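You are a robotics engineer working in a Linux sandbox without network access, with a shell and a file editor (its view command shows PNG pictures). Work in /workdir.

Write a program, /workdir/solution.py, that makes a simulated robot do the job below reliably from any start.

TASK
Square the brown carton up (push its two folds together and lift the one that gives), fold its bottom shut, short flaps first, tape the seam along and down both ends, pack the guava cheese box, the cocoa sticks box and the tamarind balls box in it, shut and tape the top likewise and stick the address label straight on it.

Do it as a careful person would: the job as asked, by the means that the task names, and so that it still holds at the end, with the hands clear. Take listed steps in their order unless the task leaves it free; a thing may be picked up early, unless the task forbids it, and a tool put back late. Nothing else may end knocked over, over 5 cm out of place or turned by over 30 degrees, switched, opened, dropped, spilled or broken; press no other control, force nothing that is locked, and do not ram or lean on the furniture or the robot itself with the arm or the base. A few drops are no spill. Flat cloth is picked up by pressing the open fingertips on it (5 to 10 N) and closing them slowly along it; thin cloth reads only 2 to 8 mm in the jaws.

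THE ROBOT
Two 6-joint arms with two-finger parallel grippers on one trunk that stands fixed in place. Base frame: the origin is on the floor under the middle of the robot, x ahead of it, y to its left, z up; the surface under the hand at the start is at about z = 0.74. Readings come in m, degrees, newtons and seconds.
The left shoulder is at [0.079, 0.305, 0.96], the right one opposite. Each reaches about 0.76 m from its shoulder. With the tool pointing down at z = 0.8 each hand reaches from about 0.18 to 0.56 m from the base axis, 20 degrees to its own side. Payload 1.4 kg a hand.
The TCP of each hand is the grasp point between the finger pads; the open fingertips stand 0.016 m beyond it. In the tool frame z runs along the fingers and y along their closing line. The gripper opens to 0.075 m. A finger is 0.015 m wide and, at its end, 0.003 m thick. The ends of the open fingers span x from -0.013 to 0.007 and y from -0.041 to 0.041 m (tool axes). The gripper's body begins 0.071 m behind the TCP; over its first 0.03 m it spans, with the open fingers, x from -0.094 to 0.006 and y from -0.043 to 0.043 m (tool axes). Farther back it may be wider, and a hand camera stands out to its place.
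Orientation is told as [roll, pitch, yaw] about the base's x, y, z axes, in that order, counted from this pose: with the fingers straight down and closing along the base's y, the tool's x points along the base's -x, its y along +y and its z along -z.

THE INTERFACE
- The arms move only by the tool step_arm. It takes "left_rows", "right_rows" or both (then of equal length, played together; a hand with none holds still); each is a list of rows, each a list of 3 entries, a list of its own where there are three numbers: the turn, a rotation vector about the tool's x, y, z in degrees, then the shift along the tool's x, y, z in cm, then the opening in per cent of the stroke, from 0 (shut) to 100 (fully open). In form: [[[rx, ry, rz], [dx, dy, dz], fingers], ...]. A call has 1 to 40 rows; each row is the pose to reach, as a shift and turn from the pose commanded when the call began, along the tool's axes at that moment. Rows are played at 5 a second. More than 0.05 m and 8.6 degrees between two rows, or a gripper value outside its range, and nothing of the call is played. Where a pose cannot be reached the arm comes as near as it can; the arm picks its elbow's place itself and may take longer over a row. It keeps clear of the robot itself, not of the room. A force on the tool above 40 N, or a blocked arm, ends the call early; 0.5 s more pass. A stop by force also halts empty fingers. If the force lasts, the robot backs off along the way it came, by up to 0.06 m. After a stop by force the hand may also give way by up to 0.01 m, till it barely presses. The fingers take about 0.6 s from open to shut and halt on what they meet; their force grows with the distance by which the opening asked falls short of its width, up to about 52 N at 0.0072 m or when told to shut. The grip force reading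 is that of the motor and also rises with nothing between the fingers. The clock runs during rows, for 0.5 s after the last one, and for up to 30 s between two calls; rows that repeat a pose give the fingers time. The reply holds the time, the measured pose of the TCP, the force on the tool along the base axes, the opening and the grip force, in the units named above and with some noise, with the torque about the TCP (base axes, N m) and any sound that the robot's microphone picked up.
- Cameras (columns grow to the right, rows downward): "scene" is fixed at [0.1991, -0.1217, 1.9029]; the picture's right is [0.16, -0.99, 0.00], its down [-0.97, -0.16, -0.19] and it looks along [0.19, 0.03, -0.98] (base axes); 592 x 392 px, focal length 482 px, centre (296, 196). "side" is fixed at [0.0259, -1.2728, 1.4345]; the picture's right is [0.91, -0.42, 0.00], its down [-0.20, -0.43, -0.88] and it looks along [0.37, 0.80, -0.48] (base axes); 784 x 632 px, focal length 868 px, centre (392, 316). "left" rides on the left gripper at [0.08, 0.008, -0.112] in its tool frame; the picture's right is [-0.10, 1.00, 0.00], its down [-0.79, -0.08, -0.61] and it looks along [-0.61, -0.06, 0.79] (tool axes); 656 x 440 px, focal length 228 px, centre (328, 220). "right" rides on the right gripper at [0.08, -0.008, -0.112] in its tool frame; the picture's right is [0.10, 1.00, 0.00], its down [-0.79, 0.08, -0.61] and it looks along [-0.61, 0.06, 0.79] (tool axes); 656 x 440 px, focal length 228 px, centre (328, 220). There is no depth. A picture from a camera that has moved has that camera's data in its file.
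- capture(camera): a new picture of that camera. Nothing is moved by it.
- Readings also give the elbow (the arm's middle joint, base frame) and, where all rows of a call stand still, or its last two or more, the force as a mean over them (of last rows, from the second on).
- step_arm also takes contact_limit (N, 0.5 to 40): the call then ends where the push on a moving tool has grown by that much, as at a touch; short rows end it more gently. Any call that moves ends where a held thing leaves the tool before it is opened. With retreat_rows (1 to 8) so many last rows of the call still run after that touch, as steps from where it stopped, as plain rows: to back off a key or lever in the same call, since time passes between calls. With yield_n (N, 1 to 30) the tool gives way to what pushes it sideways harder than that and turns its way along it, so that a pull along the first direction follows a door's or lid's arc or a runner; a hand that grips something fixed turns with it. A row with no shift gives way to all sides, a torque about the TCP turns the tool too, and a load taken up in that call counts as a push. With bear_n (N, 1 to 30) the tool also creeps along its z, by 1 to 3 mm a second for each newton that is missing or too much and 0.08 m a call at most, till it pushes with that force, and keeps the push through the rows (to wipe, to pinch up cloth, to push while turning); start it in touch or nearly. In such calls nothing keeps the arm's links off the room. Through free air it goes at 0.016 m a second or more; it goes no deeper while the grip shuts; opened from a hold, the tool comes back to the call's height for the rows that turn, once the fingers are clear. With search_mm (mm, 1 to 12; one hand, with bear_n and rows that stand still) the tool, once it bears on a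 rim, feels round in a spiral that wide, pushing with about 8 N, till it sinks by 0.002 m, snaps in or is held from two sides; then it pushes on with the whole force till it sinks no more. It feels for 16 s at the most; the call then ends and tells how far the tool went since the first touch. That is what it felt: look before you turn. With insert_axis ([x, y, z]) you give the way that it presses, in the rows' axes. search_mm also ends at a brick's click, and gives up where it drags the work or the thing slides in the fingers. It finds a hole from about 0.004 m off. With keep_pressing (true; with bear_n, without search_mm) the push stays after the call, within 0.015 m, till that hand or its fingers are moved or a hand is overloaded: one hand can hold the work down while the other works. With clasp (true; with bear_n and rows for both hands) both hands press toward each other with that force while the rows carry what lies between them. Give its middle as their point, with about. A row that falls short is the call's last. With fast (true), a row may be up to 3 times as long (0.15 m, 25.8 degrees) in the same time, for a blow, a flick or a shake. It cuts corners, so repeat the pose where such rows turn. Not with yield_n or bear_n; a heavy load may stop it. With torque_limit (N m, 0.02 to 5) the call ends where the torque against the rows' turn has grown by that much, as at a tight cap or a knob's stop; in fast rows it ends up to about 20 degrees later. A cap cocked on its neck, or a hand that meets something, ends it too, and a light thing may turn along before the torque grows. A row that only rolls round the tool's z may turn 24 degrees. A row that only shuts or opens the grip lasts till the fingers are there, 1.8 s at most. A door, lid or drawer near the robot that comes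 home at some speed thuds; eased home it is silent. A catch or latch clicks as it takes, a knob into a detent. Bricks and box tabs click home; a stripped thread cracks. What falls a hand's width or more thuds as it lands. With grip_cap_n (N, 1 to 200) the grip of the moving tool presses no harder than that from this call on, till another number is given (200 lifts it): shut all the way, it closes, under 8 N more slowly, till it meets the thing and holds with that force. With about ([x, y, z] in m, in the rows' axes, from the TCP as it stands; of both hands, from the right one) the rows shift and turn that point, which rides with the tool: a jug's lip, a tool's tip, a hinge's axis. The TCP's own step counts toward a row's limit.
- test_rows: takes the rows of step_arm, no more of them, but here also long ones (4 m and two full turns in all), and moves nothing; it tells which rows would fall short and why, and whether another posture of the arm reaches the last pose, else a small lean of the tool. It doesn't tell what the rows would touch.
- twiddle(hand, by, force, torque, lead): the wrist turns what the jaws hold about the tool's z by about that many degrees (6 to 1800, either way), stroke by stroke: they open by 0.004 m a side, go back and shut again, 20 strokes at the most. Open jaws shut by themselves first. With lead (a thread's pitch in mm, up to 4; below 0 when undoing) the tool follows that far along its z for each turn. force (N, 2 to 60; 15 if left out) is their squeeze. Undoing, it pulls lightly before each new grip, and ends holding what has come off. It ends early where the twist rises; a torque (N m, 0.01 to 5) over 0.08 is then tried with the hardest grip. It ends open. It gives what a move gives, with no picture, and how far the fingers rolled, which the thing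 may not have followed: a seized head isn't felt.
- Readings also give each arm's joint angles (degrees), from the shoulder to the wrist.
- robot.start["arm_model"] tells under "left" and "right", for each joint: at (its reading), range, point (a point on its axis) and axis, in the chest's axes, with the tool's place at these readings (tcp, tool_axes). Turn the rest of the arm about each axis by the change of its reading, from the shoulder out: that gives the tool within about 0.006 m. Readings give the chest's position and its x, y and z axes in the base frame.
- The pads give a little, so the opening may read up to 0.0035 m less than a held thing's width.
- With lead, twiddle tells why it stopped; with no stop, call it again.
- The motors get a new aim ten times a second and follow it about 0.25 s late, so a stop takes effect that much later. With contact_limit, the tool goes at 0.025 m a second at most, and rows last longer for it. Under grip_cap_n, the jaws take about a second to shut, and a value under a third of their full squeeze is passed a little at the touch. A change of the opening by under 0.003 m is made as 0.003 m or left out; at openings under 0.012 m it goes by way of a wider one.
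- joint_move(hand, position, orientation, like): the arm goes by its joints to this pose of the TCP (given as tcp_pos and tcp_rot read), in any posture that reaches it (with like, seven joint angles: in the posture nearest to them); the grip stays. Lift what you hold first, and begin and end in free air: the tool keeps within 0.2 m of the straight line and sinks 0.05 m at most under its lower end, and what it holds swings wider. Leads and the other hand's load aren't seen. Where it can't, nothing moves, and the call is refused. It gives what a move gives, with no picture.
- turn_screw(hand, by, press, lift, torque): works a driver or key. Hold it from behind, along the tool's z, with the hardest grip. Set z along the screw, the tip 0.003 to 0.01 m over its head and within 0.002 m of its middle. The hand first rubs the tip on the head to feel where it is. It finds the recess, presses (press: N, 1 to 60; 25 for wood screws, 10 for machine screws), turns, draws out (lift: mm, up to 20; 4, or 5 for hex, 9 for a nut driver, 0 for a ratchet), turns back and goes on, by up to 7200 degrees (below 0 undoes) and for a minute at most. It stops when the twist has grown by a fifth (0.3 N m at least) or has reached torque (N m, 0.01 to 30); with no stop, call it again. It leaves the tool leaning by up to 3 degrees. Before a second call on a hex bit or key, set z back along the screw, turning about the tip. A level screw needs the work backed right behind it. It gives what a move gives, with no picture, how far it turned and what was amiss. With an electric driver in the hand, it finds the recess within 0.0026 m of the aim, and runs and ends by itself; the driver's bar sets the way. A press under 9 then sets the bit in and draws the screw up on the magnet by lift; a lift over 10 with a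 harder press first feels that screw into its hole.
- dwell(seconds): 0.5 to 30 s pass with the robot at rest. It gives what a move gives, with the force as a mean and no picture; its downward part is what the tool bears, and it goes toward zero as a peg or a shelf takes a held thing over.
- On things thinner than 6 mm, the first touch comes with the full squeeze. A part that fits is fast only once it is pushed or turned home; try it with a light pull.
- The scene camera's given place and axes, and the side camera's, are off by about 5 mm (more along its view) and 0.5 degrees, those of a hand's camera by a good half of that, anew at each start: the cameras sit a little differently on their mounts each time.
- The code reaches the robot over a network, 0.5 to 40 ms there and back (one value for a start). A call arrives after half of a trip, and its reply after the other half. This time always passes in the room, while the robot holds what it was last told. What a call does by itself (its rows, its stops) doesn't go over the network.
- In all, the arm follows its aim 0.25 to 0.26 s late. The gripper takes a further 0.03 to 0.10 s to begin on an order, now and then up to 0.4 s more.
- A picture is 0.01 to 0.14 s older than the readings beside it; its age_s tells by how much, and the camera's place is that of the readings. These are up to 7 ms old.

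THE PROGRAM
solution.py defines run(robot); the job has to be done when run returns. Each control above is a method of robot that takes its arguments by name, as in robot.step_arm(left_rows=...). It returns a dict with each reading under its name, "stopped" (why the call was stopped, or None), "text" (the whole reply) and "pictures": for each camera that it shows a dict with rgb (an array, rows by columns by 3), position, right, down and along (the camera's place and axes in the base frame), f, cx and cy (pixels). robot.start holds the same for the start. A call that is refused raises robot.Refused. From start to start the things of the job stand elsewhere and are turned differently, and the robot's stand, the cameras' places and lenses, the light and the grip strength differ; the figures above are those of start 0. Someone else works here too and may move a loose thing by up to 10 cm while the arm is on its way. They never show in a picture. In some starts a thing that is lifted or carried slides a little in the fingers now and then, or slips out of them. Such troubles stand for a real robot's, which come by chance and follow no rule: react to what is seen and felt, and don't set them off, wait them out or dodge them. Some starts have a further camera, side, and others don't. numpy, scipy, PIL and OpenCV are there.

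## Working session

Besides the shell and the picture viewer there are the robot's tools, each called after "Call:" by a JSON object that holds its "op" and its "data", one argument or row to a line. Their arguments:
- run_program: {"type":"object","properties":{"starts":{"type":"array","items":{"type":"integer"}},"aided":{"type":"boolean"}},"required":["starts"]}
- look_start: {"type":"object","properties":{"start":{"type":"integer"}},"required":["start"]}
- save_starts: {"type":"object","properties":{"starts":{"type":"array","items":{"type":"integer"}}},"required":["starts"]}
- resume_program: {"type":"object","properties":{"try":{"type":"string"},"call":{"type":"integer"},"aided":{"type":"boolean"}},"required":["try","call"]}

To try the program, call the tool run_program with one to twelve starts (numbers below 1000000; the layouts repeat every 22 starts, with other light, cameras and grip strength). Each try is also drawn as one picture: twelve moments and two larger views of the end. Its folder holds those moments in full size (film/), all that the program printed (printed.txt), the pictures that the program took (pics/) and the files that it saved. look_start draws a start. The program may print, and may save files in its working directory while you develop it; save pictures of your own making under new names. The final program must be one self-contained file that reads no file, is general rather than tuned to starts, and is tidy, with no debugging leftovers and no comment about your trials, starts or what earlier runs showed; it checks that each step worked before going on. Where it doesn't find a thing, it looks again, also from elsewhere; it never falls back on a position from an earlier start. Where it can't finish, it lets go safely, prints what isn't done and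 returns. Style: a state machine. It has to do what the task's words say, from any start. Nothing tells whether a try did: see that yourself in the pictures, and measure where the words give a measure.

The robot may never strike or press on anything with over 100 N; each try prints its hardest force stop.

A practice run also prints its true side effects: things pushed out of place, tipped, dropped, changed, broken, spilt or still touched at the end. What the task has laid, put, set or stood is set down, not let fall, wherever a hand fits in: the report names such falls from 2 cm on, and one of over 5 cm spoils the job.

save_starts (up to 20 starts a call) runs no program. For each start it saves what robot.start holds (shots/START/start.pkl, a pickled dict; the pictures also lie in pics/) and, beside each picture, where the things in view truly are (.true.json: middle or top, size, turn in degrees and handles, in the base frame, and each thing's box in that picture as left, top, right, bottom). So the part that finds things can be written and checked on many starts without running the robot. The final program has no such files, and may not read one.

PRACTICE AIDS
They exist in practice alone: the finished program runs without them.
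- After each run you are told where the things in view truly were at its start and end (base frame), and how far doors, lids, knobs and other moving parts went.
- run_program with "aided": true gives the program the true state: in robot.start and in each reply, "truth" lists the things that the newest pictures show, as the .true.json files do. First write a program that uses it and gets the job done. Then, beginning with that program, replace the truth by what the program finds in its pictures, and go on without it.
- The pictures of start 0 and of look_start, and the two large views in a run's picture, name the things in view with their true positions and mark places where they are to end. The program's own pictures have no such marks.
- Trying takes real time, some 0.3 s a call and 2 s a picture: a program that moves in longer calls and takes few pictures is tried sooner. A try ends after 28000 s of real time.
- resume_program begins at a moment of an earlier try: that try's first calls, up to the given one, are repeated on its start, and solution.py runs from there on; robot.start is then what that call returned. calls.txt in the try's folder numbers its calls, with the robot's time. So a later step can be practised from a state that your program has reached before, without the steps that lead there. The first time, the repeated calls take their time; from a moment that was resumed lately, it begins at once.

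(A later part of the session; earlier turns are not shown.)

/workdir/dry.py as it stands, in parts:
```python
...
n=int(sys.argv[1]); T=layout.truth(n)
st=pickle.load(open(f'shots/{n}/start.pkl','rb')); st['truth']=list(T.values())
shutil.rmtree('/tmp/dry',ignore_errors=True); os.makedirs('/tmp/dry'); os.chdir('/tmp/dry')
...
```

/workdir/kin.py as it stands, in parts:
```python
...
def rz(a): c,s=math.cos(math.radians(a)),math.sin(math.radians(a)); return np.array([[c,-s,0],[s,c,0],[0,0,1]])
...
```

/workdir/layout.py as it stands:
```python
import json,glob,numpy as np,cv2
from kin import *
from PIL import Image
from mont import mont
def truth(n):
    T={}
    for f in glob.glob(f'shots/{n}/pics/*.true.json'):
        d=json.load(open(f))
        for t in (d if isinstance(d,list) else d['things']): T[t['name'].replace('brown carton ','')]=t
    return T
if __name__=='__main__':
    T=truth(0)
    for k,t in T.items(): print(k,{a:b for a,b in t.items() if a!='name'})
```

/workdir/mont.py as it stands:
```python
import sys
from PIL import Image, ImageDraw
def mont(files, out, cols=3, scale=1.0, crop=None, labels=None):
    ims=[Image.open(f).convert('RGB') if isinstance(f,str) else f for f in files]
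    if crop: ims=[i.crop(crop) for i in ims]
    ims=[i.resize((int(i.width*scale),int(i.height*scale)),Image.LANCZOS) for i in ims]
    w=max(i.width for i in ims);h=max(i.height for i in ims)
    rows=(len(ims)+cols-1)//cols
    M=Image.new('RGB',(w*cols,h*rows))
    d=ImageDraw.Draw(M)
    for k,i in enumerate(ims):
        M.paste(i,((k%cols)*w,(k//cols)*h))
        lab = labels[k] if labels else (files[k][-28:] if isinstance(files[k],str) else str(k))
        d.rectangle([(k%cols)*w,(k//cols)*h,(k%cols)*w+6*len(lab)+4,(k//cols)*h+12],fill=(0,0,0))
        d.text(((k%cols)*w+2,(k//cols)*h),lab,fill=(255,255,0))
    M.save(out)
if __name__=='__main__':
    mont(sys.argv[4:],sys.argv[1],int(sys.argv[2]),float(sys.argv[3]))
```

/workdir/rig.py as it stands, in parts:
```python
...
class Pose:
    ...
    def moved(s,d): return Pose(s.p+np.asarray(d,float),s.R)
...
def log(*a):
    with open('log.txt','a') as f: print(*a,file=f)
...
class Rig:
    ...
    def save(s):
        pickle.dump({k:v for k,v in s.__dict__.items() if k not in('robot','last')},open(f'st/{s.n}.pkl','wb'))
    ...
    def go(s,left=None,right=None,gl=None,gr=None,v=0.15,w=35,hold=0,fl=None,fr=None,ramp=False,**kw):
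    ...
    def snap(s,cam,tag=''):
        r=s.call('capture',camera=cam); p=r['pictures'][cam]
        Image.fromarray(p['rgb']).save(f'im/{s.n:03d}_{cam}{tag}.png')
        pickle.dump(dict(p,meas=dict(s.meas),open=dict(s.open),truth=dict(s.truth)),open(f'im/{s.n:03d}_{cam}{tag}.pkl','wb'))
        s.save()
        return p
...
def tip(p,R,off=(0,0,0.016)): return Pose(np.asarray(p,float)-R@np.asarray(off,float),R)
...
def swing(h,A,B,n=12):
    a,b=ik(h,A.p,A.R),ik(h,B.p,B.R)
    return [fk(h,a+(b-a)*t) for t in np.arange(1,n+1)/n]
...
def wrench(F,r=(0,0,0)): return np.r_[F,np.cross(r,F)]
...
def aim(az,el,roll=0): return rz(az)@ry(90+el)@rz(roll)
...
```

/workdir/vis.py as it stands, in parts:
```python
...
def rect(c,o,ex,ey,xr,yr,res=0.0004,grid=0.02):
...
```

View /workdir/tmp/a.png

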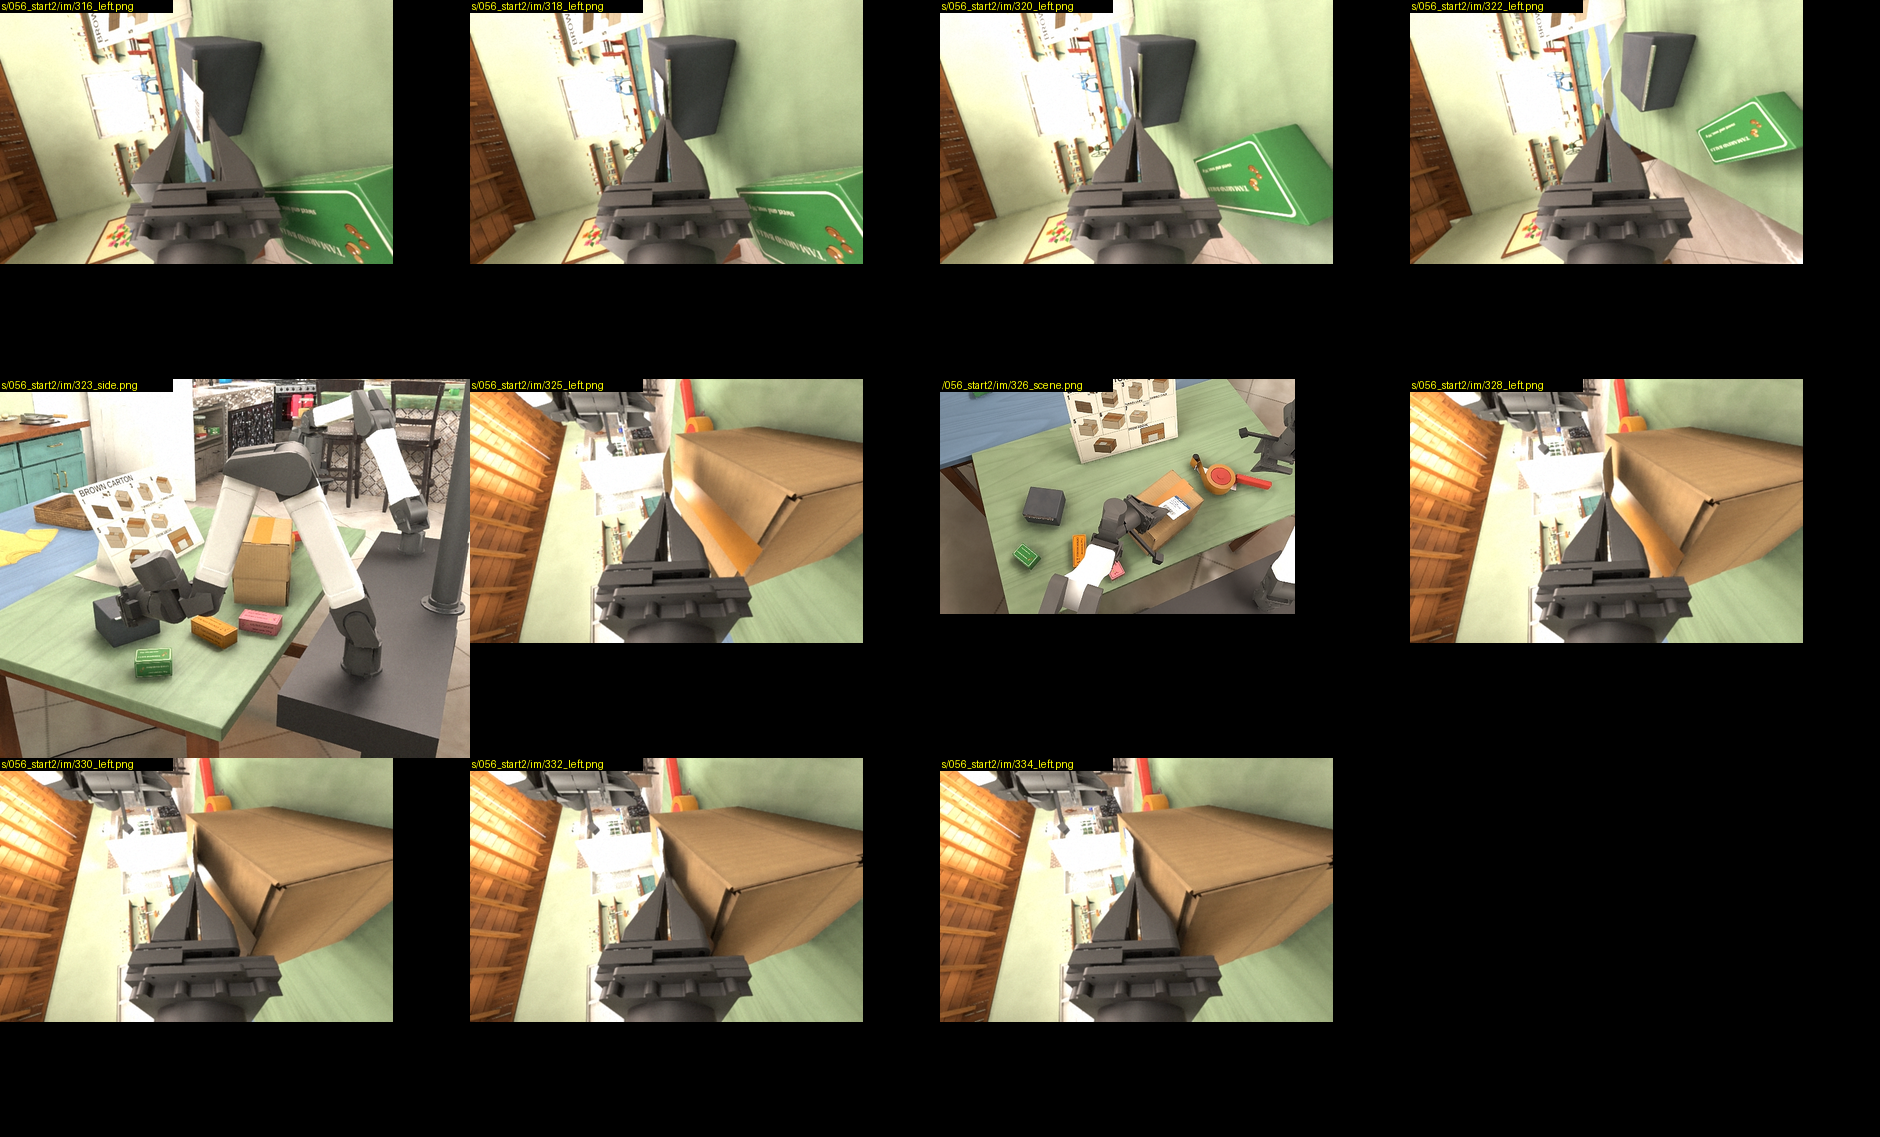

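```bash
cd /workdir; cat > exp.py <<'E'
from rig import *
def run(robot):
    g=Rig(robot,('056_start2',334))
    def lab(tag,cam='left'): g.snap(cam); t=g.truth['address label']; log(g.n,tag,t['centre'],t['yaw'],t['tilt'],t['foot_top_z'],(g.meas['left']@[0,0,0.016]).round(3),g.force['left'],g.truth['brown carton']['centre'])
    M=Pose([0.424,-0.15,0.914],rz(-72)); R=aim(-72,18,-90)
    g.go(gl=25); lab('open')
    for x in(-0.04,-0.06,-0.08): g.go(left=tip(M@[x,-0.035,0.003],R),v=0.02); lab(x)
    g.go(left=tip(M@[-0.08,-0.035,0.05],R)); lab('off')
    R=aim(-72,50,-60)
    g.go(left=tip(M@[0,-0.035,0.03],R),gl=20); lab('above')
    for x in(0,0.03,-0.03):
        g.go(left=[tip(M@[x,-0.035,0.02],R),tip(M@[x,-0.035,-0.01],R)],v=0.03); lab('press'); g.go(left=tip(M@[x,-0.035,0.02],R)); lab('up')
    g.go(left=tip(M@[-0.2,0,0.05],R)); lab('end','scene')
E
python3 -O dry.py 2
```

```text
dry ok
```

Call:
{"op": "resume_program", "data": {
  "try": "056_start2",
  "call": 334,
  "aided": true
}}

```text
start 2: the program ran to its end; ended at 469 s after 26 calls; force stops 0; side effects: parcel label is still touched; picture: runs/057_start2/film.png
truly, at the start (base frame, m): brown carton middle [0.399, -0.11, 0.742], turned -3.0 degrees; guava cheese box middle [0.344, 0.06, 0.756], turned 5.0 degrees; brown carton inside top [0.397, -0.154, 0.813], turned -3.0 degrees; cocoa sticks box middle [0.426, 0.144, 0.758], turned -18.0 degrees; tamarind balls box middle [0.479, 0.315, 0.759], turned 31.0 degrees; address label middle [0.589, 0.226, 0.815], turned -120.0 degrees; brown carton left bottom flap middle [0.359, -0.19, 0.748], turned to 0.0 degrees (shut 90.0, open 0.0); brown carton left wall middle [0.364, -0.107, 0.748], turned to 2.0 degrees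 (shut 90.0, open 0.0); brown carton front bottom flap middle [0.394, -0.196, 0.742], turned to 0.0 degrees (shut 90.0, open 0.0); brown carton left top flap middle [0.369, -0.025, 0.748], turned to 0.0 degrees (shut 90.0, open 0.0); brown carton front top flap middle [0.405, -0.023, 0.742], turned to 0.0 degrees (shut 90.0, open 0.0); brown carton back bottom flap middle [0.534, -0.204, 0.751], turned to 0.0 degrees (shut 90.0, open 0.0); brown carton back wall middle [0.539, -0.118, 0.751], turned to 178.0 degrees (shut 90.0, open 0.0); brown carton back top flap middle [0.544, -0.032, 0.751], turned to 0.0 degrees (shut 90.0, open 0.0); brown carton right top flap middle [0.579, -0.038, 0.744], turned to -0.0 degrees (shut 90.0, open 0.0); label feeder middle [0.622, 0.207, 0.777], turned -120.0 degrees
truly, at the end (base frame, m): brown carton middle [0.325, -0.054, 0.881], turned -79.0 degrees; guava cheese box middle [0.344, 0.065, 0.756], turned 10.0 degrees; brown carton inside top [0.395, -0.033, 0.923], turned -79.0 degrees; cocoa sticks box middle [0.426, 0.144, 0.758], turned -18.0 degrees; tamarind balls box middle [0.479, 0.315, 0.759], turned 31.0 degrees; address label middle [0.368, 0.014, 0.947], turned -165.0 degrees; brown carton left bottom flap middle [0.381, 0.035, 0.913], turned to 90.0 degrees (shut 90.0, open 0.0); brown carton front bottom flap middle [0.36, -0.039, 0.93], turned to 90.3 degrees (shut 90.0, open 0.0); brown carton back bottom flap middle [0.431, -0.027, 0.928], turned to 90.3 degrees (shut 90.0, open 0.0); brown carton left wall middle [0.376, 0.061, 0.86], turned to 88.9 degrees (shut 90.0, open 0.0); red tape gun middle [0.473, -0.472, 0.769], turned 51.0 degrees; brown carton right bottom flap middle [0.41, -0.102, 0.938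], turned to 90.0 degrees (shut 90.0, open 0.0); brown carton back wall middle [0.467, -0.03, 0.878], turned to 91.1 degrees (shut 90.0, open 0.0); brown carton left top flap middle [0.376, 0.045, 0.779], turned to 0.8 degrees (shut 90.0, open 0.0); brown carton right wall middle [0.416, -0.145, 0.899], turned to 88.9 degrees (shut 90.0, open 0.0); brown carton front top flap middle [0.326, -0.07, 0.796], turned to 0.3 degrees (shut 90.0, open 0.0)
truly, parts that move: brown carton left bottom flap turns from 90 (shut) to 0 (open) degrees: 0 at the start, 0 to 90 on the way, 90 at the end; brown carton left wall turns from 90 (shut) to 0 (open) degrees: 2 at the start, 2 to 88.9 on the way, 88.9 at the end; brown carton front bottom flap turns from 90 (shut) to 0 (open) degrees: 0 at the start, 0 to 90.3 on the way, 90.3 at the end; brown carton left top flap turns from 90 (shut) to 0 (open) degrees: 0 at the start, -0.9 to 0.8 on the way, 0.8 at the end; brown carton front top flap turns from 90 (shut) to 0 (open) degrees: 0 at the start, -1 to 0.3 on the way, 0.3 at the end; brown carton back bottom flap turns from 90 (shut) to 0 (open) degrees: 0 at the start, 0 to 90.3 on the way, 90.3 at the end; brown carton back wall turns from 90 (shut) to 0 (open) degrees: 178 at the start, 91.1 to 178 on the way, 91.1 at the end; brown carton back top flap turns from 90 (shut) to 0 (open) degrees: 0 at the start, 0 to 6.6 on the way, 5.1 at the end
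```

```bash
cd /workdir; W=150 ./L 4 0.55 '3[345][46]*'
```

```text
runs/057_start2
336 open [0.389, -0.163, 0.921] -161.0 9 [0.913, 0.928] [ 0.387 -0.138  0.924] [-0.64  0.56  5.02] [0.358, -0.172, 0.861]
338 -0.04 [0.383, -0.15, 0.922] -161.0 4 [0.919, 0.926] [ 0.382 -0.124  0.925] [ 5.4 -4.1 -2.6] [0.353, -0.163, 0.868]
340 -0.06 [0.375, -0.133, 0.922] -163.0 4 [0.919, 0.926] [ 0.375 -0.106  0.924] [ 2.5 -5.3  0.2] [0.344, -0.145, 0.868]
342 -0.08 [0.367, -0.114, 0.922] -165.0 3 [0.918, 0.925] [ 0.369 -0.087  0.924] [ 2.6 -3.4 -1.4] [0.336, -0.124, 0.867]
344 off [0.356, -0.1, 0.944] -179.0 80 [0.914, 0.974] [ 0.364 -0.086  0.964] [-1.2  1.4 -2.7] [0.322, -0.074, 0.862]
346 above [0.382, -0.144, 0.93] -167.0 140 [0.914, 0.947] [ 0.389 -0.162  0.947] [-7.8  8.  -2.4] [0.34, -0.111, 0.861]
348 press [0.385, -0.15, 0.915] -166.0 179 [0.913, 0.916] [ 0.394 -0.17   0.92 ] [ 0.2 -0.5  7.5] [0.342, -0.112, 0.862]
350 up [0.383, -0.144, 0.924] -166.0 142 [0.914, 0.934] [ 0.39  -0.163  0.935] [ 0.   1.  -2.9] [0.341, -0.111, 0.861]
352 press [0.395, -0.178, 0.917] -161.0 178 [0.915, 0.92] [ 0.405 -0.199  0.922] [ 1.5 -0.1  9. ] [0.348, -0.142, 0.867]
354 up [0.392, -0.171, 0.923] -160.0 143 [0.914, 0.933] [ 0.4   -0.19   0.936] [ 0.9  0.5 -0.4] [0.346, -0.142, 0.861]
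356 press [0.375, -0.124, 0.917] -161.0 171 [0.913, 0.92] [ 0.386 -0.144  0.922] [ 0.8 -1.   7.7] [0.329, -0.091, 0.861]
358 up [0.371, -0.115, 0.925] -162.0 137 [0.914, 0.936] [ 0.381 -0.133  0.935] [-3.5  1.9 -3.4] [0.327, -0.086, 0.861]
360 end [0.368, 0.014, 0.947] -165.0 48 [0.923, 0.97] [0.363 0.042 0.963] [ 5.6 -2.7  0.6] [0.325, -0.054, 0.881]
```

View /workdir/tmp/a.png

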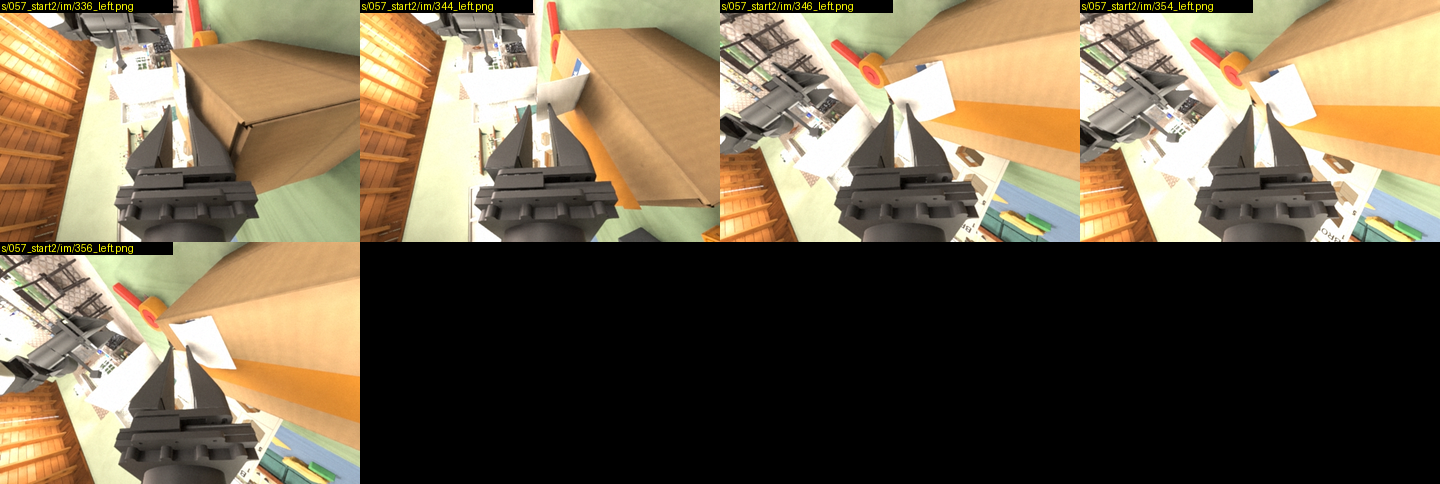

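```bash
cd /workdir; cat > exp.py <<'E'
from rig import *
def run(robot):
    g=Rig(robot,('056_start2',334))
    def lab(tag,cam='right'): g.snap(cam); t=g.truth['address label']; log(g.n,tag,t['centre'],t['yaw'],t['tilt'],t['foot_top_z'],(g.meas['left']@[0,0,0.016]).round(3),g.force['left'],g.truth['brown carton']['centre'])
    M=Pose([0.424,-0.15,0.914],rz(-72)); R=aim(-72,18,-90); Q=aim(80,55,60)
    g.go(right=swing('right',g.cmd['right'],tip(M@[0.028,-0.037,0.04],Q)),gr=0)
    g.go(right=tip(M@[0.028,-0.037,-0.004],Q),v=0.03,fr=wrench([0,0,-5])); lab('pressed')
    g.go(gl=20); lab('open')
    for x in(-0.04,-0.06,-0.08): g.go(left=tip(M@[x,-0.035,0.003],R),v=0.02); lab(x)
    g.go(left=tip(M@[-0.15,-0.035,0.03],R)); lab('off')
    for x in(0,-0.03):
        g.go(right=g.cmd['right'].moved([0,0,0.02]),fr=np.zeros(6)); g.go(right=tip(M@[x,-0.037,0.02],Q)); g.go(right=tip(M@[x,-0.037,-0.004],Q),v=0.03,fr=wrench([0,0,-5])); lab('press')
    g.go(right=g.cmd['right'].moved([0,0,0.06]),fr=np.zeros(6)); lab('end')
E
python3 -O dry.py 2
```

```text
dry ok
```

Call:
{"op": "resume_program", "data": {
  "try": "056_start2",
  "call": 334,
  "aided": true
}}

```text
start 2: the program ran to its end; ended at 470 s after 23 calls; force stops 0; side effects: none; picture: runs/058_start2/film.png
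truly, at the start (base frame, m): brown carton middle [0.399, -0.11, 0.742], turned -3.0 degrees; guava cheese box middle [0.344, 0.06, 0.756], turned 5.0 degrees; brown carton inside top [0.397, -0.154, 0.813], turned -3.0 degrees; cocoa sticks box middle [0.426, 0.144, 0.758], turned -18.0 degrees; tamarind balls box middle [0.479, 0.315, 0.759], turned 31.0 degrees; address label middle [0.589, 0.226, 0.815], turned -120.0 degrees; brown carton left bottom flap middle [0.359, -0.19, 0.748], turned to 0.0 degrees (shut 90.0, open 0.0); brown carton left wall middle [0.364, -0.107, 0.748], turned to 2.0 degrees (shut 90.0, open 0.0); brown carton front bottom flap middle [0.394, -0.196, 0.742], turned to 0.0 degrees (shut 90.0, open 0.0); brown carton left top flap middle [0.369, -0.025, 0.748], turned to 0.0 degrees (shut 90.0, open 0.0); brown carton front top flap middle [0.405, -0.023, 0.742], turned to 0.0 degrees (shut 90.0, open 0.0); brown carton back bottom flap middle [0.534, -0.204, 0.751], turned to 0.0 degrees (shut 90.0, open 0.0); brown carton back wall middle [0.539, -0.118, 0.751], turned to 178.0 degrees (shut 90.0, open 0.0); brown carton back top flap middle [0.544, -0.032, 0.751], turned to 0.0 degrees (shut 90.0, open 0.0); brown carton right top flap middle [0.579, -0.038, 0.744], turned to -0.0 degrees (shut 90.0, open 0.0); label feeder middle [0.622, 0.207, 0.777], turned -120.0 degrees
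truly, at the end (base frame, m): brown carton middle [0.36, -0.165, 0.861], turned -72.0 degrees; guava cheese box middle [0.344, 0.06, 0.756], turned 5.0 degrees; brown carton inside top [0.428, -0.143, 0.906], turned -72.0 degrees; cocoa sticks box middle [0.426, 0.144, 0.758], turned -18.0 degrees; tamarind balls box middle [0.479, 0.315, 0.759], turned 31.0 degrees; address label middle [0.391, -0.155, 0.914], turned -161.0 degrees; brown carton front bottom flap middle [0.394, -0.154, 0.912], turned to 90.3 degrees (shut 90.0, open 0.0); brown carton left bottom flap middle [0.407, -0.077, 0.908], turned to 90.0 degrees (shut 90.0, open 0.0); brown carton back bottom flap middle [0.464, -0.135, 0.912], turned to 90.3 degrees (shut 90.0, open 0.0); brown carton left wall middle [0.397, -0.042, 0.861], turned to 88.8 degrees (shut 90.0, open 0.0); brown carton right bottom flap middle [0.451, -0.212, 0.908], turned to 90.0 degrees (shut 90.0, open 0.0); brown carton back wall middle [0.498, -0.124, 0.861], turned to 91.2 degrees (shut 90.0, open 0.0); brown carton right wall middle [0.461, -0.246, 0.861], turned to 88.8 degrees (shut 90.0, open 0.0); brown carton left top flap middle [0.397, -0.042, 0.779], turned to -0.9 degrees (shut 90.0, open 0.0); brown carton front top flap middle [0.359, -0.165, 0.775], turned to -1.2 degrees (shut 90.0, open 0.0); brown carton back top flap middle [0.495, -0.125, 0.775], turned to 4.9 degrees (shut 90.0, open 0.0)
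truly, parts that move: brown carton left bottom flap turns from 90 (shut) to 0 (open) degrees: 0 at the start, 0 to 90 on the way, 90 at the end; brown carton left wall turns from 90 (shut) to 0 (open) degrees: 2 at the start, 2 to 88.9 on the way, 88.8 at the end; brown carton front bottom flap turns from 90 (shut) to 0 (open) degrees: 0 at the start, 0 to 90.3 on the way, 90.3 at the end; brown carton left top flap turns from 90 (shut) to 0 (open) degrees: 0 at the start, -0.9 to 0 on the way, -0.9 at the end; brown carton front top flap turns from 90 (shut) to 0 (open) degrees: 0 at the start, -9.5 to 0 on the way, -1.2 at the end; brown carton back bottom flap turns from 90 (shut) to 0 (open) degrees: 0 at the start, 0 to 90.3 on the way, 90.3 at the end; brown carton back wall turns from 90 (shut) to 0 (open) degrees: 178 at the start, 91.1 to 178 on the way, 91.2 at the end; brown carton back top flap turns from 90 (shut) to 0 (open) degrees: 0 at the start, 0 to 13.5 on the way, 4.9 at the end
```

```bash
cd /workdir; W=150 ./L 4 0.55 '3[345][1357]*'
```

```text
runs/058_start2
337 pressed [0.39, -0.161, 0.919] -161.0 2 [0.913, 0.924] [ 0.385 -0.135  0.914] [ 1.9 -0.7  2.1] [0.359, -0.171, 0.861]
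339 open [0.393, -0.161, 0.92] -161.0 1 [0.913, 0.926] [ 0.389 -0.136  0.921] [1.88 0.23 3.5 ] [0.362, -0.17, 0.861]
341 -0.04 [0.395, -0.159, 0.916] -161.0 1 [0.913, 0.919] [ 0.382 -0.123  0.92 ] [ 2.8 -3.3 -2.8] [0.363, -0.169, 0.861]
343 -0.06 [0.395, -0.159, 0.916] -161.0 1 [0.913, 0.918] [ 0.374 -0.105  0.918] [ 3.2 -3.6 -2.9] [0.364, -0.169, 0.861]
345 -0.08 [0.396, -0.159, 0.915] -161.0 1 [0.913, 0.918] [ 0.367 -0.085  0.918] [ 3.3 -3.2 -2.6] [0.364, -0.169, 0.861]
347 off [0.396, -0.158, 0.915] -161.0 1 [0.913, 0.918] [ 0.347 -0.02   0.947] [ 3.5 -2.6 -3.2] [0.365, -0.169, 0.861]
351 press [0.397, -0.158, 0.914] -161.0 1 [0.912, 0.916] [ 0.347 -0.02   0.947] [ 2.3 -2.2 -1.5] [0.366, -0.168, 0.861]
355 press [0.4, -0.155, 0.913] -161.0 1 [0.912, 0.914] [ 0.347 -0.02   0.947] [ 1.3 -0.8 -2.3] [0.369, -0.165, 0.861]
357 end [0.391, -0.155, 0.914] -161.0 0 [0.913, 0.914] [ 0.347 -0.02   0.947] [ 1.9 -1.5 -1.4] [0.36, -0.165, 0.861]
```

View /workdir/tmp/a.png

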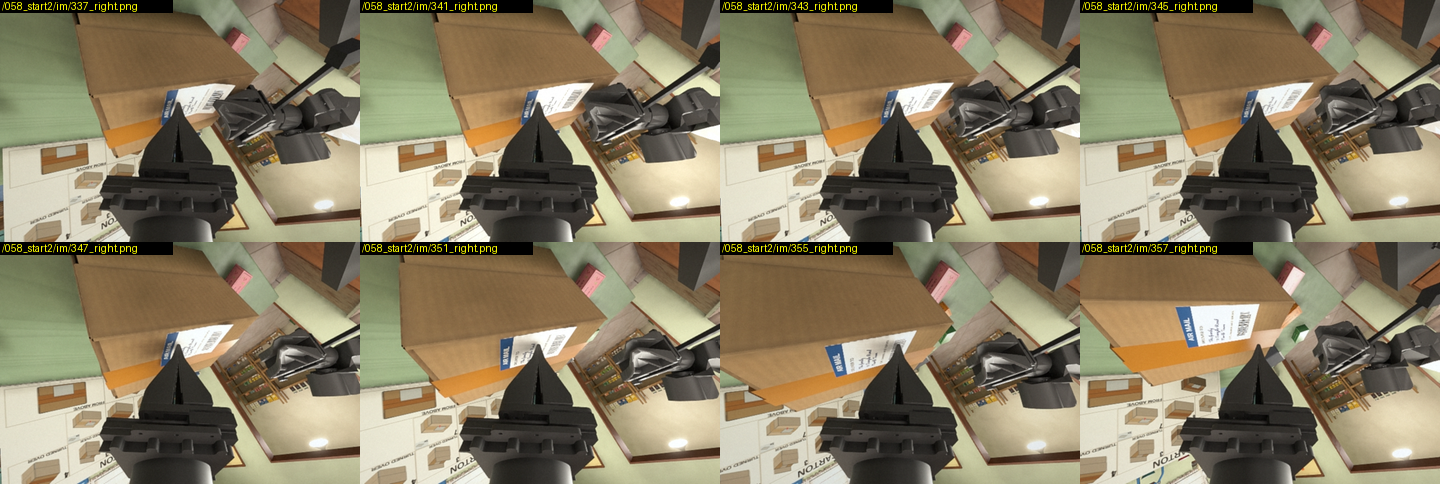

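```bash
cd /workdir; cat map.py; cat vis.py; python3 map.py 2>&1 | tail -3; ls -t tmp/*.png | head -3
```

```text
from layout import *
ims=[]
S=260
def uv(p): return (int((0.55-p[1])*S),int((1.0-p[0])*S))
def rectp(c,s,yaw,x=None):
    R=rz(yaw)[:2,:2]; x=x or (-s[0]/2,s[0]/2)
    return np.array([uv(np.array(c[:2])+R@[a,b]) for a,b in((x[0],-s[1]/2),(x[1],-s[1]/2),(x[1],s[1]/2),(x[0],s[1]/2))])
for n in range(22):
    T=truth(n); im=np.full((int(S*1.0),int(S*1.35),3),255,np.uint8)
    for y in(.3,-.3): cv2.circle(im,uv((0.06,y)),int(.5*S),(200,200,200),1); cv2.circle(im,uv((0.06,y)),4,(0,0,0),-1)
    cv2.line(im,uv((.15,.42)),uv((.15,-.42)),(0,0,0),1)
    for x in (.3,.4,.5,.6): cv2.line(im,uv((x,.55)),uv((x,.5)),(0,0,0),1)
    cv2.line(im,uv((0,0)),uv((1,0)),(230,230,230),1)
    for k,t in T.items():
        if 'size' not in t or 'centre' not in t: continue
        col={'guava':(255,100,160),'cocoa':(255,140,0),'tamar':(0,160,0),'addre':(0,0,255),'red t':(255,0,0)}.get(k[:5],(80,80,80))
        if k=='brown carton': continue
        cv2.polylines(im,[rectp(t['centre'],t['size'],t['yaw'])],True,col,1)
    c=(np.array(T['front top flap']['pivot'])+T['front bottom flap']['pivot'])/2; a=T['front top flap']['axis']; yaw=np.degrees(np.arctan2(a[1],a[0]))
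    P=rectp(c,[0,.241],yaw,(-.105,.245)); cv2.polylines(im,[P],True,(150,90,30),1); cv2.line(im,tuple(P[1]),tuple(P[2]),(150,90,30),3)
    cv2.putText(im,'T',uv(c[:2]+rz(yaw)[:2,:2]@[0.07,0.09]),0,0.4,(0,0,0),1)
    ims.append(Image.fromarray(im))
    print(n,[k for k in T if 'flap' not in k and 'wall' not in k and 'box' not in k])
mont(ims,'tmp/a.png',5,1)
import numpy as np, cv2, pickle
from rig import *
from mont import mont
def proj(c,P):
    d=np.asarray(P,float)-c['position']; z=d@c['along']
    return np.stack([c['cx']+c['f']*(d@c['right'])/z-0.5,c['cy']+c['f']*(d@c['down'])/z-0.5],-1)
def ray(c,uv):
    uv=np.asarray(uv,float)
    return c['along']+((uv[...,0:1]+0.5-c['cx'])*c['right']+(uv[...,1:2]+0.5-c['cy'])*c['down'])/c['f']
def onz(c,uv,z):
    d=ray(c,uv); return c['position']+d*((z-c['position'][2])/d[...,2:3])
def rect(c,o,ex,ey,xr,yr,res=0.0004,grid=0.02):
    xs=np.arange(xr[0],xr[1],res); ys=np.arange(yr[1],yr[0],-res)
    P=np.asarray(o)+xs[None,:,None]*np.asarray(ex)+ys[:,None,None]*np.asarray(ey)
    uv=proj(c,P).astype(np.float32)
    im=cv2.remap(c['rgb'],uv[...,0],uv[...,1],cv2.INTER_CUBIC)
    if grid:
        ov=im.copy()
        for x in np.arange(np.ceil(xr[0]/grid),xr[1]/grid)*grid:
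            u=int(round((x-xr[0])/res)); cv2.line(ov,(u,0),(u,im.shape[0]),(0,255,255),1); cv2.putText(im,f'{x*100:.0f}',(u,24),0,0.45,(0,0,255),1)
        for y in np.arange(np.ceil(yr[0]/grid),yr[1]/grid)*grid:
            v=int(round((yr[1]-y)/res)); cv2.line(ov,(0,v),(im.shape[1],v),(0,255,255),1); cv2.putText(im,f'{y*100:.0f}',(0,v),0,0.45,(0,0,255),1)
        im=cv2.addWeighted(im,0.7,ov,0.3,0)
    return Image.fromarray(im)
def ld(pat):
    import glob
    return pickle.load(open(sorted(glob.glob(pat))[-1],'rb'))
19 ['inside', 'address label']
20 ['inside', 'address label']
21 ['brown carton', 'inside', 'address label']
tmp/a.png
tmp/b.png
```

```bash
cd /workdir; cat > tmp/ov.py <<'E'
import sys; sys.path.insert(0,'/workdir')
from vis import *
ims=[]
for n in range(22):
    st=pickle.load(open(f'shots/{n}/start.pkl','rb')); c=st['pictures']['scene']
    c={k:np.array(v) for k,v in c.items()}
    im=np.array(rect(c,[0,0,0.745],[0,-1,0],[1,0,0],(-0.5,0.8),(0.08,0.95),0.0035,0))
    uv=lambda x,y:(int((0.5-y)/0.0035),int((0.95-x)/0.0035))
    for x in(0.3,0.5,0.7):
        for y in(0.2,0,-0.2,-0.4): cv2.circle(im,uv(x,y),2,(0,0,255) if y else (255,0,0),-1)
    cv2.putText(im,str(n),(3,20),0,0.7,(255,255,0),2)
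    ims.append(im); print(n,c['position'].round(2),c['rgb'].shape[:2],round(float(c['f'])),'|',np.round(st['pictures']['side']['position'],1),st['pictures']['left']['rgb'].shape[:2],round(st['pictures']['left']['f']))
ims+= [ims[0]*0]*3
Image.fromarray(np.vstack([np.hstack(ims[i:i+5]) for i in range(0,25,5)])).save('tmp/a.png')
E
python3 tmp/ov.py
```

```text
0 [ 0.2  -0.12  1.9 ] (392, 592) 482 | [ 0.  -1.3  1.4] (440, 656) 228
1 [0.15 0.46 2.15] (392, 592) 538 | [ 0.2 -1.3  1.2] (440, 656) 228
2 [0.11 0.14 1.76] (392, 592) 502 | [-0.1  1.1  1.4] (440, 656) 228
3 [ 0.62 -0.04  1.85] (392, 592) 347 | [ 0.2 -1.1  1.4] (440, 656) 228
4 [0.19 0.29 1.82] (392, 592) 452 | [ 0.4 -0.9  1.1] (440, 656) 228
5 [0.18 0.16 1.79] (392, 592) 341 | [-0.2 -1.1  1.2] (440, 656) 228
6 [0.1  0.18 1.77] (392, 592) 521 | [-0.1 -1.2  1.2] (440, 656) 228
7 [ 0.12 -0.    1.72] (392, 592) 476 | [ 0.1 -1.   1.2] (440, 656) 228
8 [0.56 0.26 1.8 ] (392, 592) 353 | [ 0.5 -0.7  1.2] (440, 656) 228
9 [ 0.24 -0.35  1.73] (392, 592) 429 | [ 0.2 -0.8  1.2] (440, 656) 228
10 [0.36 0.13 1.83] (392, 592) 462 | [-0.2 -1.   1.3] (440, 656) 228
11 [0.12 0.16 1.86] (392, 592) 415 | [ 0.2 -1.   1.1] (440, 656) 228
12 [0.51 0.14 2.2 ] (392, 592) 538 | [ 0.2 -0.8  1.2] (440, 656) 228
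13 [0.05 0.12 1.68] (392, 592) 499 | [0.1 0.7 1.2] (440, 656) 228
14 [0.41 0.   1.92] (392, 592) 462 | [-0.  -1.   1.2] (440, 656) 228
15 [ 0.55 -0.1   1.87] (392, 592) 272 | [-0.1 -0.7  1.2] (440, 656) 228
16 [0.25 0.   1.73] (392, 592) 426 | [ 0.1 -0.8  1.1] (440, 656) 228
17 [0.19 0.04 1.81] (392, 592) 432 | [ 0.1 -1.1  1.4] (440, 656) 228
18 [0.22 0.2  1.82] (392, 592) 496 | [ 0.1 -0.9  1.3] (440, 656) 228
19 [0.13 0.02 1.82] (392, 592) 493 | [ 0.1 -0.9  1.3] (440, 656) 228
20 [0.21 0.22 1.8 ] (392, 592) 485 | [-0.  -0.7  1.3] (440, 656) 228
21 [0.17 0.08 1.82] (392, 592) 498 | [-0.  -0.9  1.1] (440, 656) 228
```

View /workdir/tmp/a.png

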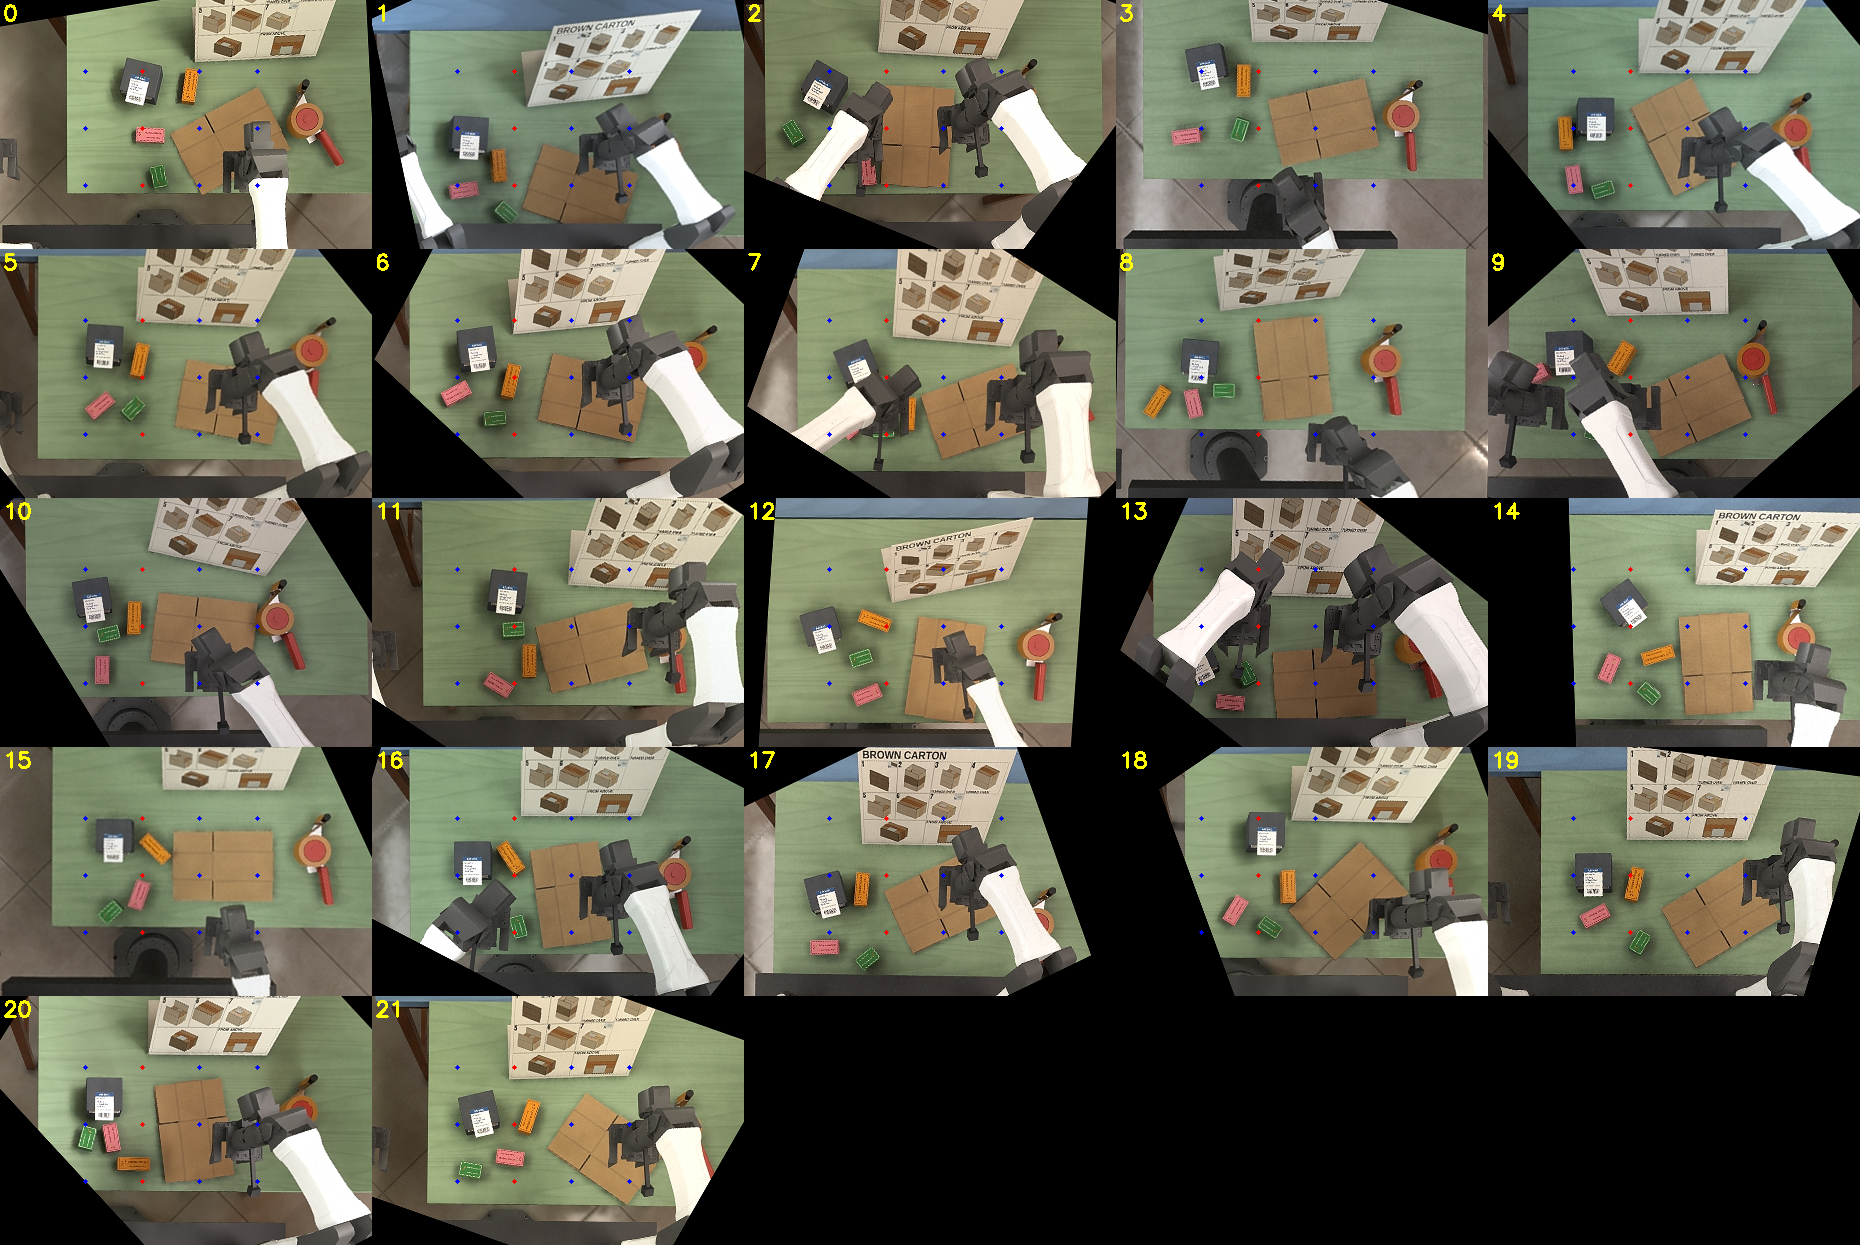

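```bash
cd /workdir; for d in runs/0[012]*; do echo "$d $(wc -l < $d/log.txt 2>/dev/null) $(grep -o 'wall \[[^]]*\]' $d/log.txt 2>/dev/null | sed 's/wall \[//; s/,.*//' | tr '\n' ' ' | cut -c1-110)"; done 2>/dev/null | head -28
```

```text
runs/003_start0  
runs/004_start11 23 
runs/005_start9 67 
runs/006_start17 47 
runs/007_start9 47 
runs/008_start9 30 
runs/009_start16  
runs/010_start16 28 2.0 2.0 2.0 2.0 2.0 2.0 2.0 2.0 2.0 2.0 2.0 4.3 4.2 
runs/011_start16 38 2.0 3.5 3.7 3.7 3.7 3.8 3.8 3.8 3.8 3.8 3.8 3.9 3.9 4.4 4.4 
runs/012_start16 16 2.0 3.5 
runs/013_start16 22 4.3 4.1 4.3 3.9 4.2 3.8 4.1 3.7 4.1 3.7 4.1 3.5 3.5 
runs/014_start21 15 2.0 
runs/015_start4 13 2.0 
runs/016_start4 14 2.0 
runs/017_start4 22 2.0 2.0 2.0 2.0 2.0 2.0 2.0 3.2 
runs/018_start4 10 None 6.1 7.3 9.7 11.4 6.7 
runs/019_start21 9 
runs/020_start21 18 
runs/021_start2 23 2.0 2.0 2.2 2.0 2.0 2.0 
runs/022_start2 24 4.4 4.4 28.7 10.2 56.9 17.8 107.7 49.3 129.2 84.5 84.5 
runs/023_start2 6 65.9 49.8 49.8 
runs/024_start2 20 81.5 59.7 107.4 61.6 126.3 72.7 135.0 80.8 135.0 84.6 
runs/025_start2 11 89.8 89.8 77.6 77.6 48.3 69.8 27.6 69.0 
runs/026_start2 13 87.3 87.3 
runs/027_start2 10 87.3 73.3 73.4 27.3 68.4 11.9 60.4 
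runs/028_start2 22 87.3 87.3 87.3 87.2 84.6 86.8 86.5 86.9 86.8 86.8 86.8 
runs/029_start2 21 88.5 87.9 85.7 86.0 86.0 85.8 85.8 85.8 85.8 85.8 85.8 
```

```bash
cd /workdir; cut -c1-125 runs/018*/log.txt; echo; cut -c1-135 runs/022*/log.txt | head -16;  echo; cut -c1-135 runs/013*/log.txt | head -8; python3 mont.py tmp/a.png 4 0.55 runs/018*/film/0[369]* runs/018*/film/11* runs/022*/film/0[0369]*
```

```text
[25] t=27.0 pinch box [0.563, -0.166, 0.789] -157.0 21 wall [None, 2.0, 178.0] bot LRFB [-0.0, -5.9, -5.7, -5.6] top [-0.8, -
[25]  l [0.412, -0.1497, 0.8207] [-77.2, 1.6, 26.4] err [-0.6, 5.5, -11.7] 3.2 F [2.0, -0.8, -6.4] o 0.0027 53.3
[27] t=30.1  box [0.566, -0.169, 0.807] -158.0 17 wall [6.1, 6.1, 173.9] bot LRFB [-0.0, -1.5, -2.0, -4.4] top [None, -0.2, 1
[29] t=32.1 0 box [0.532, -0.14, 0.791] -159.0 20 wall [7.3, 7.3, 172.7] bot LRFB [-0.0, -0.0, -0.9, -4.5] top [None, 1.7, 1.
[29]  l [0.3813, -0.1184, 0.8108] [-73.1, 1.3, 26.6] err [1.3, 1.6, 0.8] 1.4 F [2.0, -2.7, -3.0] o 0.0026 53.3
[31] t=33.7 15 box [0.531, -0.135, 0.771] -156.0 15 wall [9.7, 9.7, 170.3] bot LRFB [-0.0, 1.4, -0.2, -2.9] top [None, 1.3, 1
[31]  l [0.3813, -0.1196, 0.8041] [-73.6, 12.4, 29.9] err [1.3, 0.4, 4.1] 2.2 F [-1.9, 1.7, 3.5] o 0.0026 53.2
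[33] t=35.5 32 box [0.529, -0.136, 0.772] -153.0 14 wall [11.4, 11.4, 168.6] bot LRFB [-0.0, 2.6, 0.6, -2.8] top [None, 1.3, 
[33]  l [0.3821, -0.1233, 0.8211] [-76.5, 26.0, 32.3] err [2.1, -3.3, 18.1] 7.0 F [1.0, 0.3, 4.3] o 0.003 53.1
[36] t=37.1 free box [0.533, -0.14, 0.825] -160.0 23 wall [6.7, 6.7, 173.3] bot LRFB [-0.0, -2.0, -2.7, -3.1] top [None, 1.3,

[25] t=27.9  box [0.434, -0.157, 0.811] -53.0 35 wall [4.4, None, 175.6] bot LRFB [0.0, None, -1.6, -0.4] top [-1.4, None, 1.5, 0.3]
[-0.0119, -0.0077, -0.0172] [179.9, 4.9, -175.0]
[27] t=30.3  box [0.434, -0.157, 0.811] -53.0 35 wall [4.4, None, 175.6] bot LRFB [0.0, None, -1.6, -0.4] top [-1.4, None, 1.5, 0.2]
[30] t=31.9 at 20 box [0.438, -0.16, 0.822] -52.0 34 wall [28.7, None, 151.3] bot LRFB [0.0, None, -1.5, 1.9] top [-1.4, None, 1.3, 0.2
[30]  l [0.372, -0.0852, 0.8374] [46.5, -31.2, -142.9] err [-16.3, -1.7, -12.9] 3.3 F [2.2, -0.8, 3.1] o 0.0749 0.0
[30]  r [0.4472, -0.2318, 0.933] [57.5, 2.1, -58.5] err [0.4, 10.2, 14.4] 3.6 F [-0.4, -1.1, -6.3] o 0.0027 60.3
   tip [-0.089 -0.011 -0.003] [-0.9  0.7  1.   0.4 -1.7 -0.4] [ 0.6 -0.9 -0.4 -0.4  2.8  2.2]
[31] t=33.5 back box [0.432, -0.163, 0.807] -54.0 33 wall [10.2, None, 169.8] bot LRFB [0.0, None, -1.5, -1.5] top [-1.3, None, 1.4, 0.
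[34] t=36.1 at 45 box [0.445, -0.177, 0.812] -51.0 36 wall [56.9, None, 123.1] bot LRFB [0.0, -0.5, -1.5, 3.7] top [-1.3, -0.3, 1.4, 0.
[34]  l [0.3784, -0.0861, 0.8412] [47.0, -30.8, -142.3] err [-9.9, -2.6, -9.1] 2.3 F [-0.4, 3.1, 1.9] o 0.0749 0.1
[34]  r [0.4499, -0.1912, 0.9644] [57.6, 1.8, -57.4] err [-4.7, 14.0, 9.9] 4.1 F [-0.3, -4.0, -4.0] o 0.0027 59.7
   tip [-0.101 -0.011  0.015] [-0.7  0.8  0.1  0.7 -1.  -0.6] [ 1.  -0.8  0.7 -1.8  3.1  1.5]
[35] t=38.4 back box [0.433, -0.164, 0.803] -53.0 31 wall [17.8, None, 162.2] bot LRFB [0.0, -0.5, -1.5, -2.8] top [-1.3, -0.3, 1.4, 0.
[40] t=43.8 at 80 box [0.489, -0.201, 0.814] -50.0 36 wall [107.7, None, 72.3] bot LRFB [0.0, -0.5, -1.4, 2.2] top [-1.3, -0.3, 1.5, 0.
[40]  l [0.3878, -0.0907, 0.8561] [50.2, -30.3, -143.4] err [-0.5, -7.2, 5.8] 1.4 F [-1.5, 2.3, -3.9] o 0.0749 0.0
[40]  r [0.4274, -0.1229, 0.9838] [56.0, 3.3, -56.4] err [-11.7, 17.3, 2.0] 5.0 F [3.0, -2.6, -1.0] o 0.0027 60.0

   ! 31 ["stopped in row 11 (right hand): the force on the tool changed by as much as was asked; the commanded pose now lies on the row
[31] touch r [0.2629, -0.1795, 0.7612] [-29.8, -0.1, 83.9] err [0.0, 0.0, 0.0] 0.0 F [-0.7, 0.7, -0.9] o 0.0 39.5
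[32] up r [0.2633, -0.1762, 0.7652] [-30.1, 0.0, 84.6] err [-0.1, 1.9, -1.0] 0.4 F [-0.3, 0.4, -4.2] o 0.0 39.7
[34] t=44.1 at 20 box [0.5415, -0.2335, 0.742] 176.0 None wall [4.3, 4.3, 175.7] bot LRFB [0.0, -0.0, -0.8, -2.1] top [-0.4, 0.8, 0.8, 
[34]  r [0.3009, -0.1788, 0.8039] [-31.9, -0.4, 84.3] err [-1.4, 3.2, -0.7] 0.4 F [0.6, 0.7, -4.4] o 0.0 39.0
[35] t=45.7 back box [0.5415, -0.2335, 0.749] 176.0 None wall [4.1, 4.1, 175.9] bot LRFB [0.0, 0.0, -0.2, -2.4] top [-0.4, 0.8, 0.8, -0
[37] t=48.3 at 45 box [0.541, -0.2335, 0.742] 176.6 None wall [4.3, 4.3, 175.7] bot LRFB [0.0, 0.0, -0.4, -2.4] top [-0.4, 0.8, 0.8, -0
[37]  r [0.3316, -0.1819, 0.8511] [-32.5, 0.1, 84.1] err [0.4, 3.1, 0.8] 0.5 F [0.0, 0.4, -2.7] o 0.0 39.9
```

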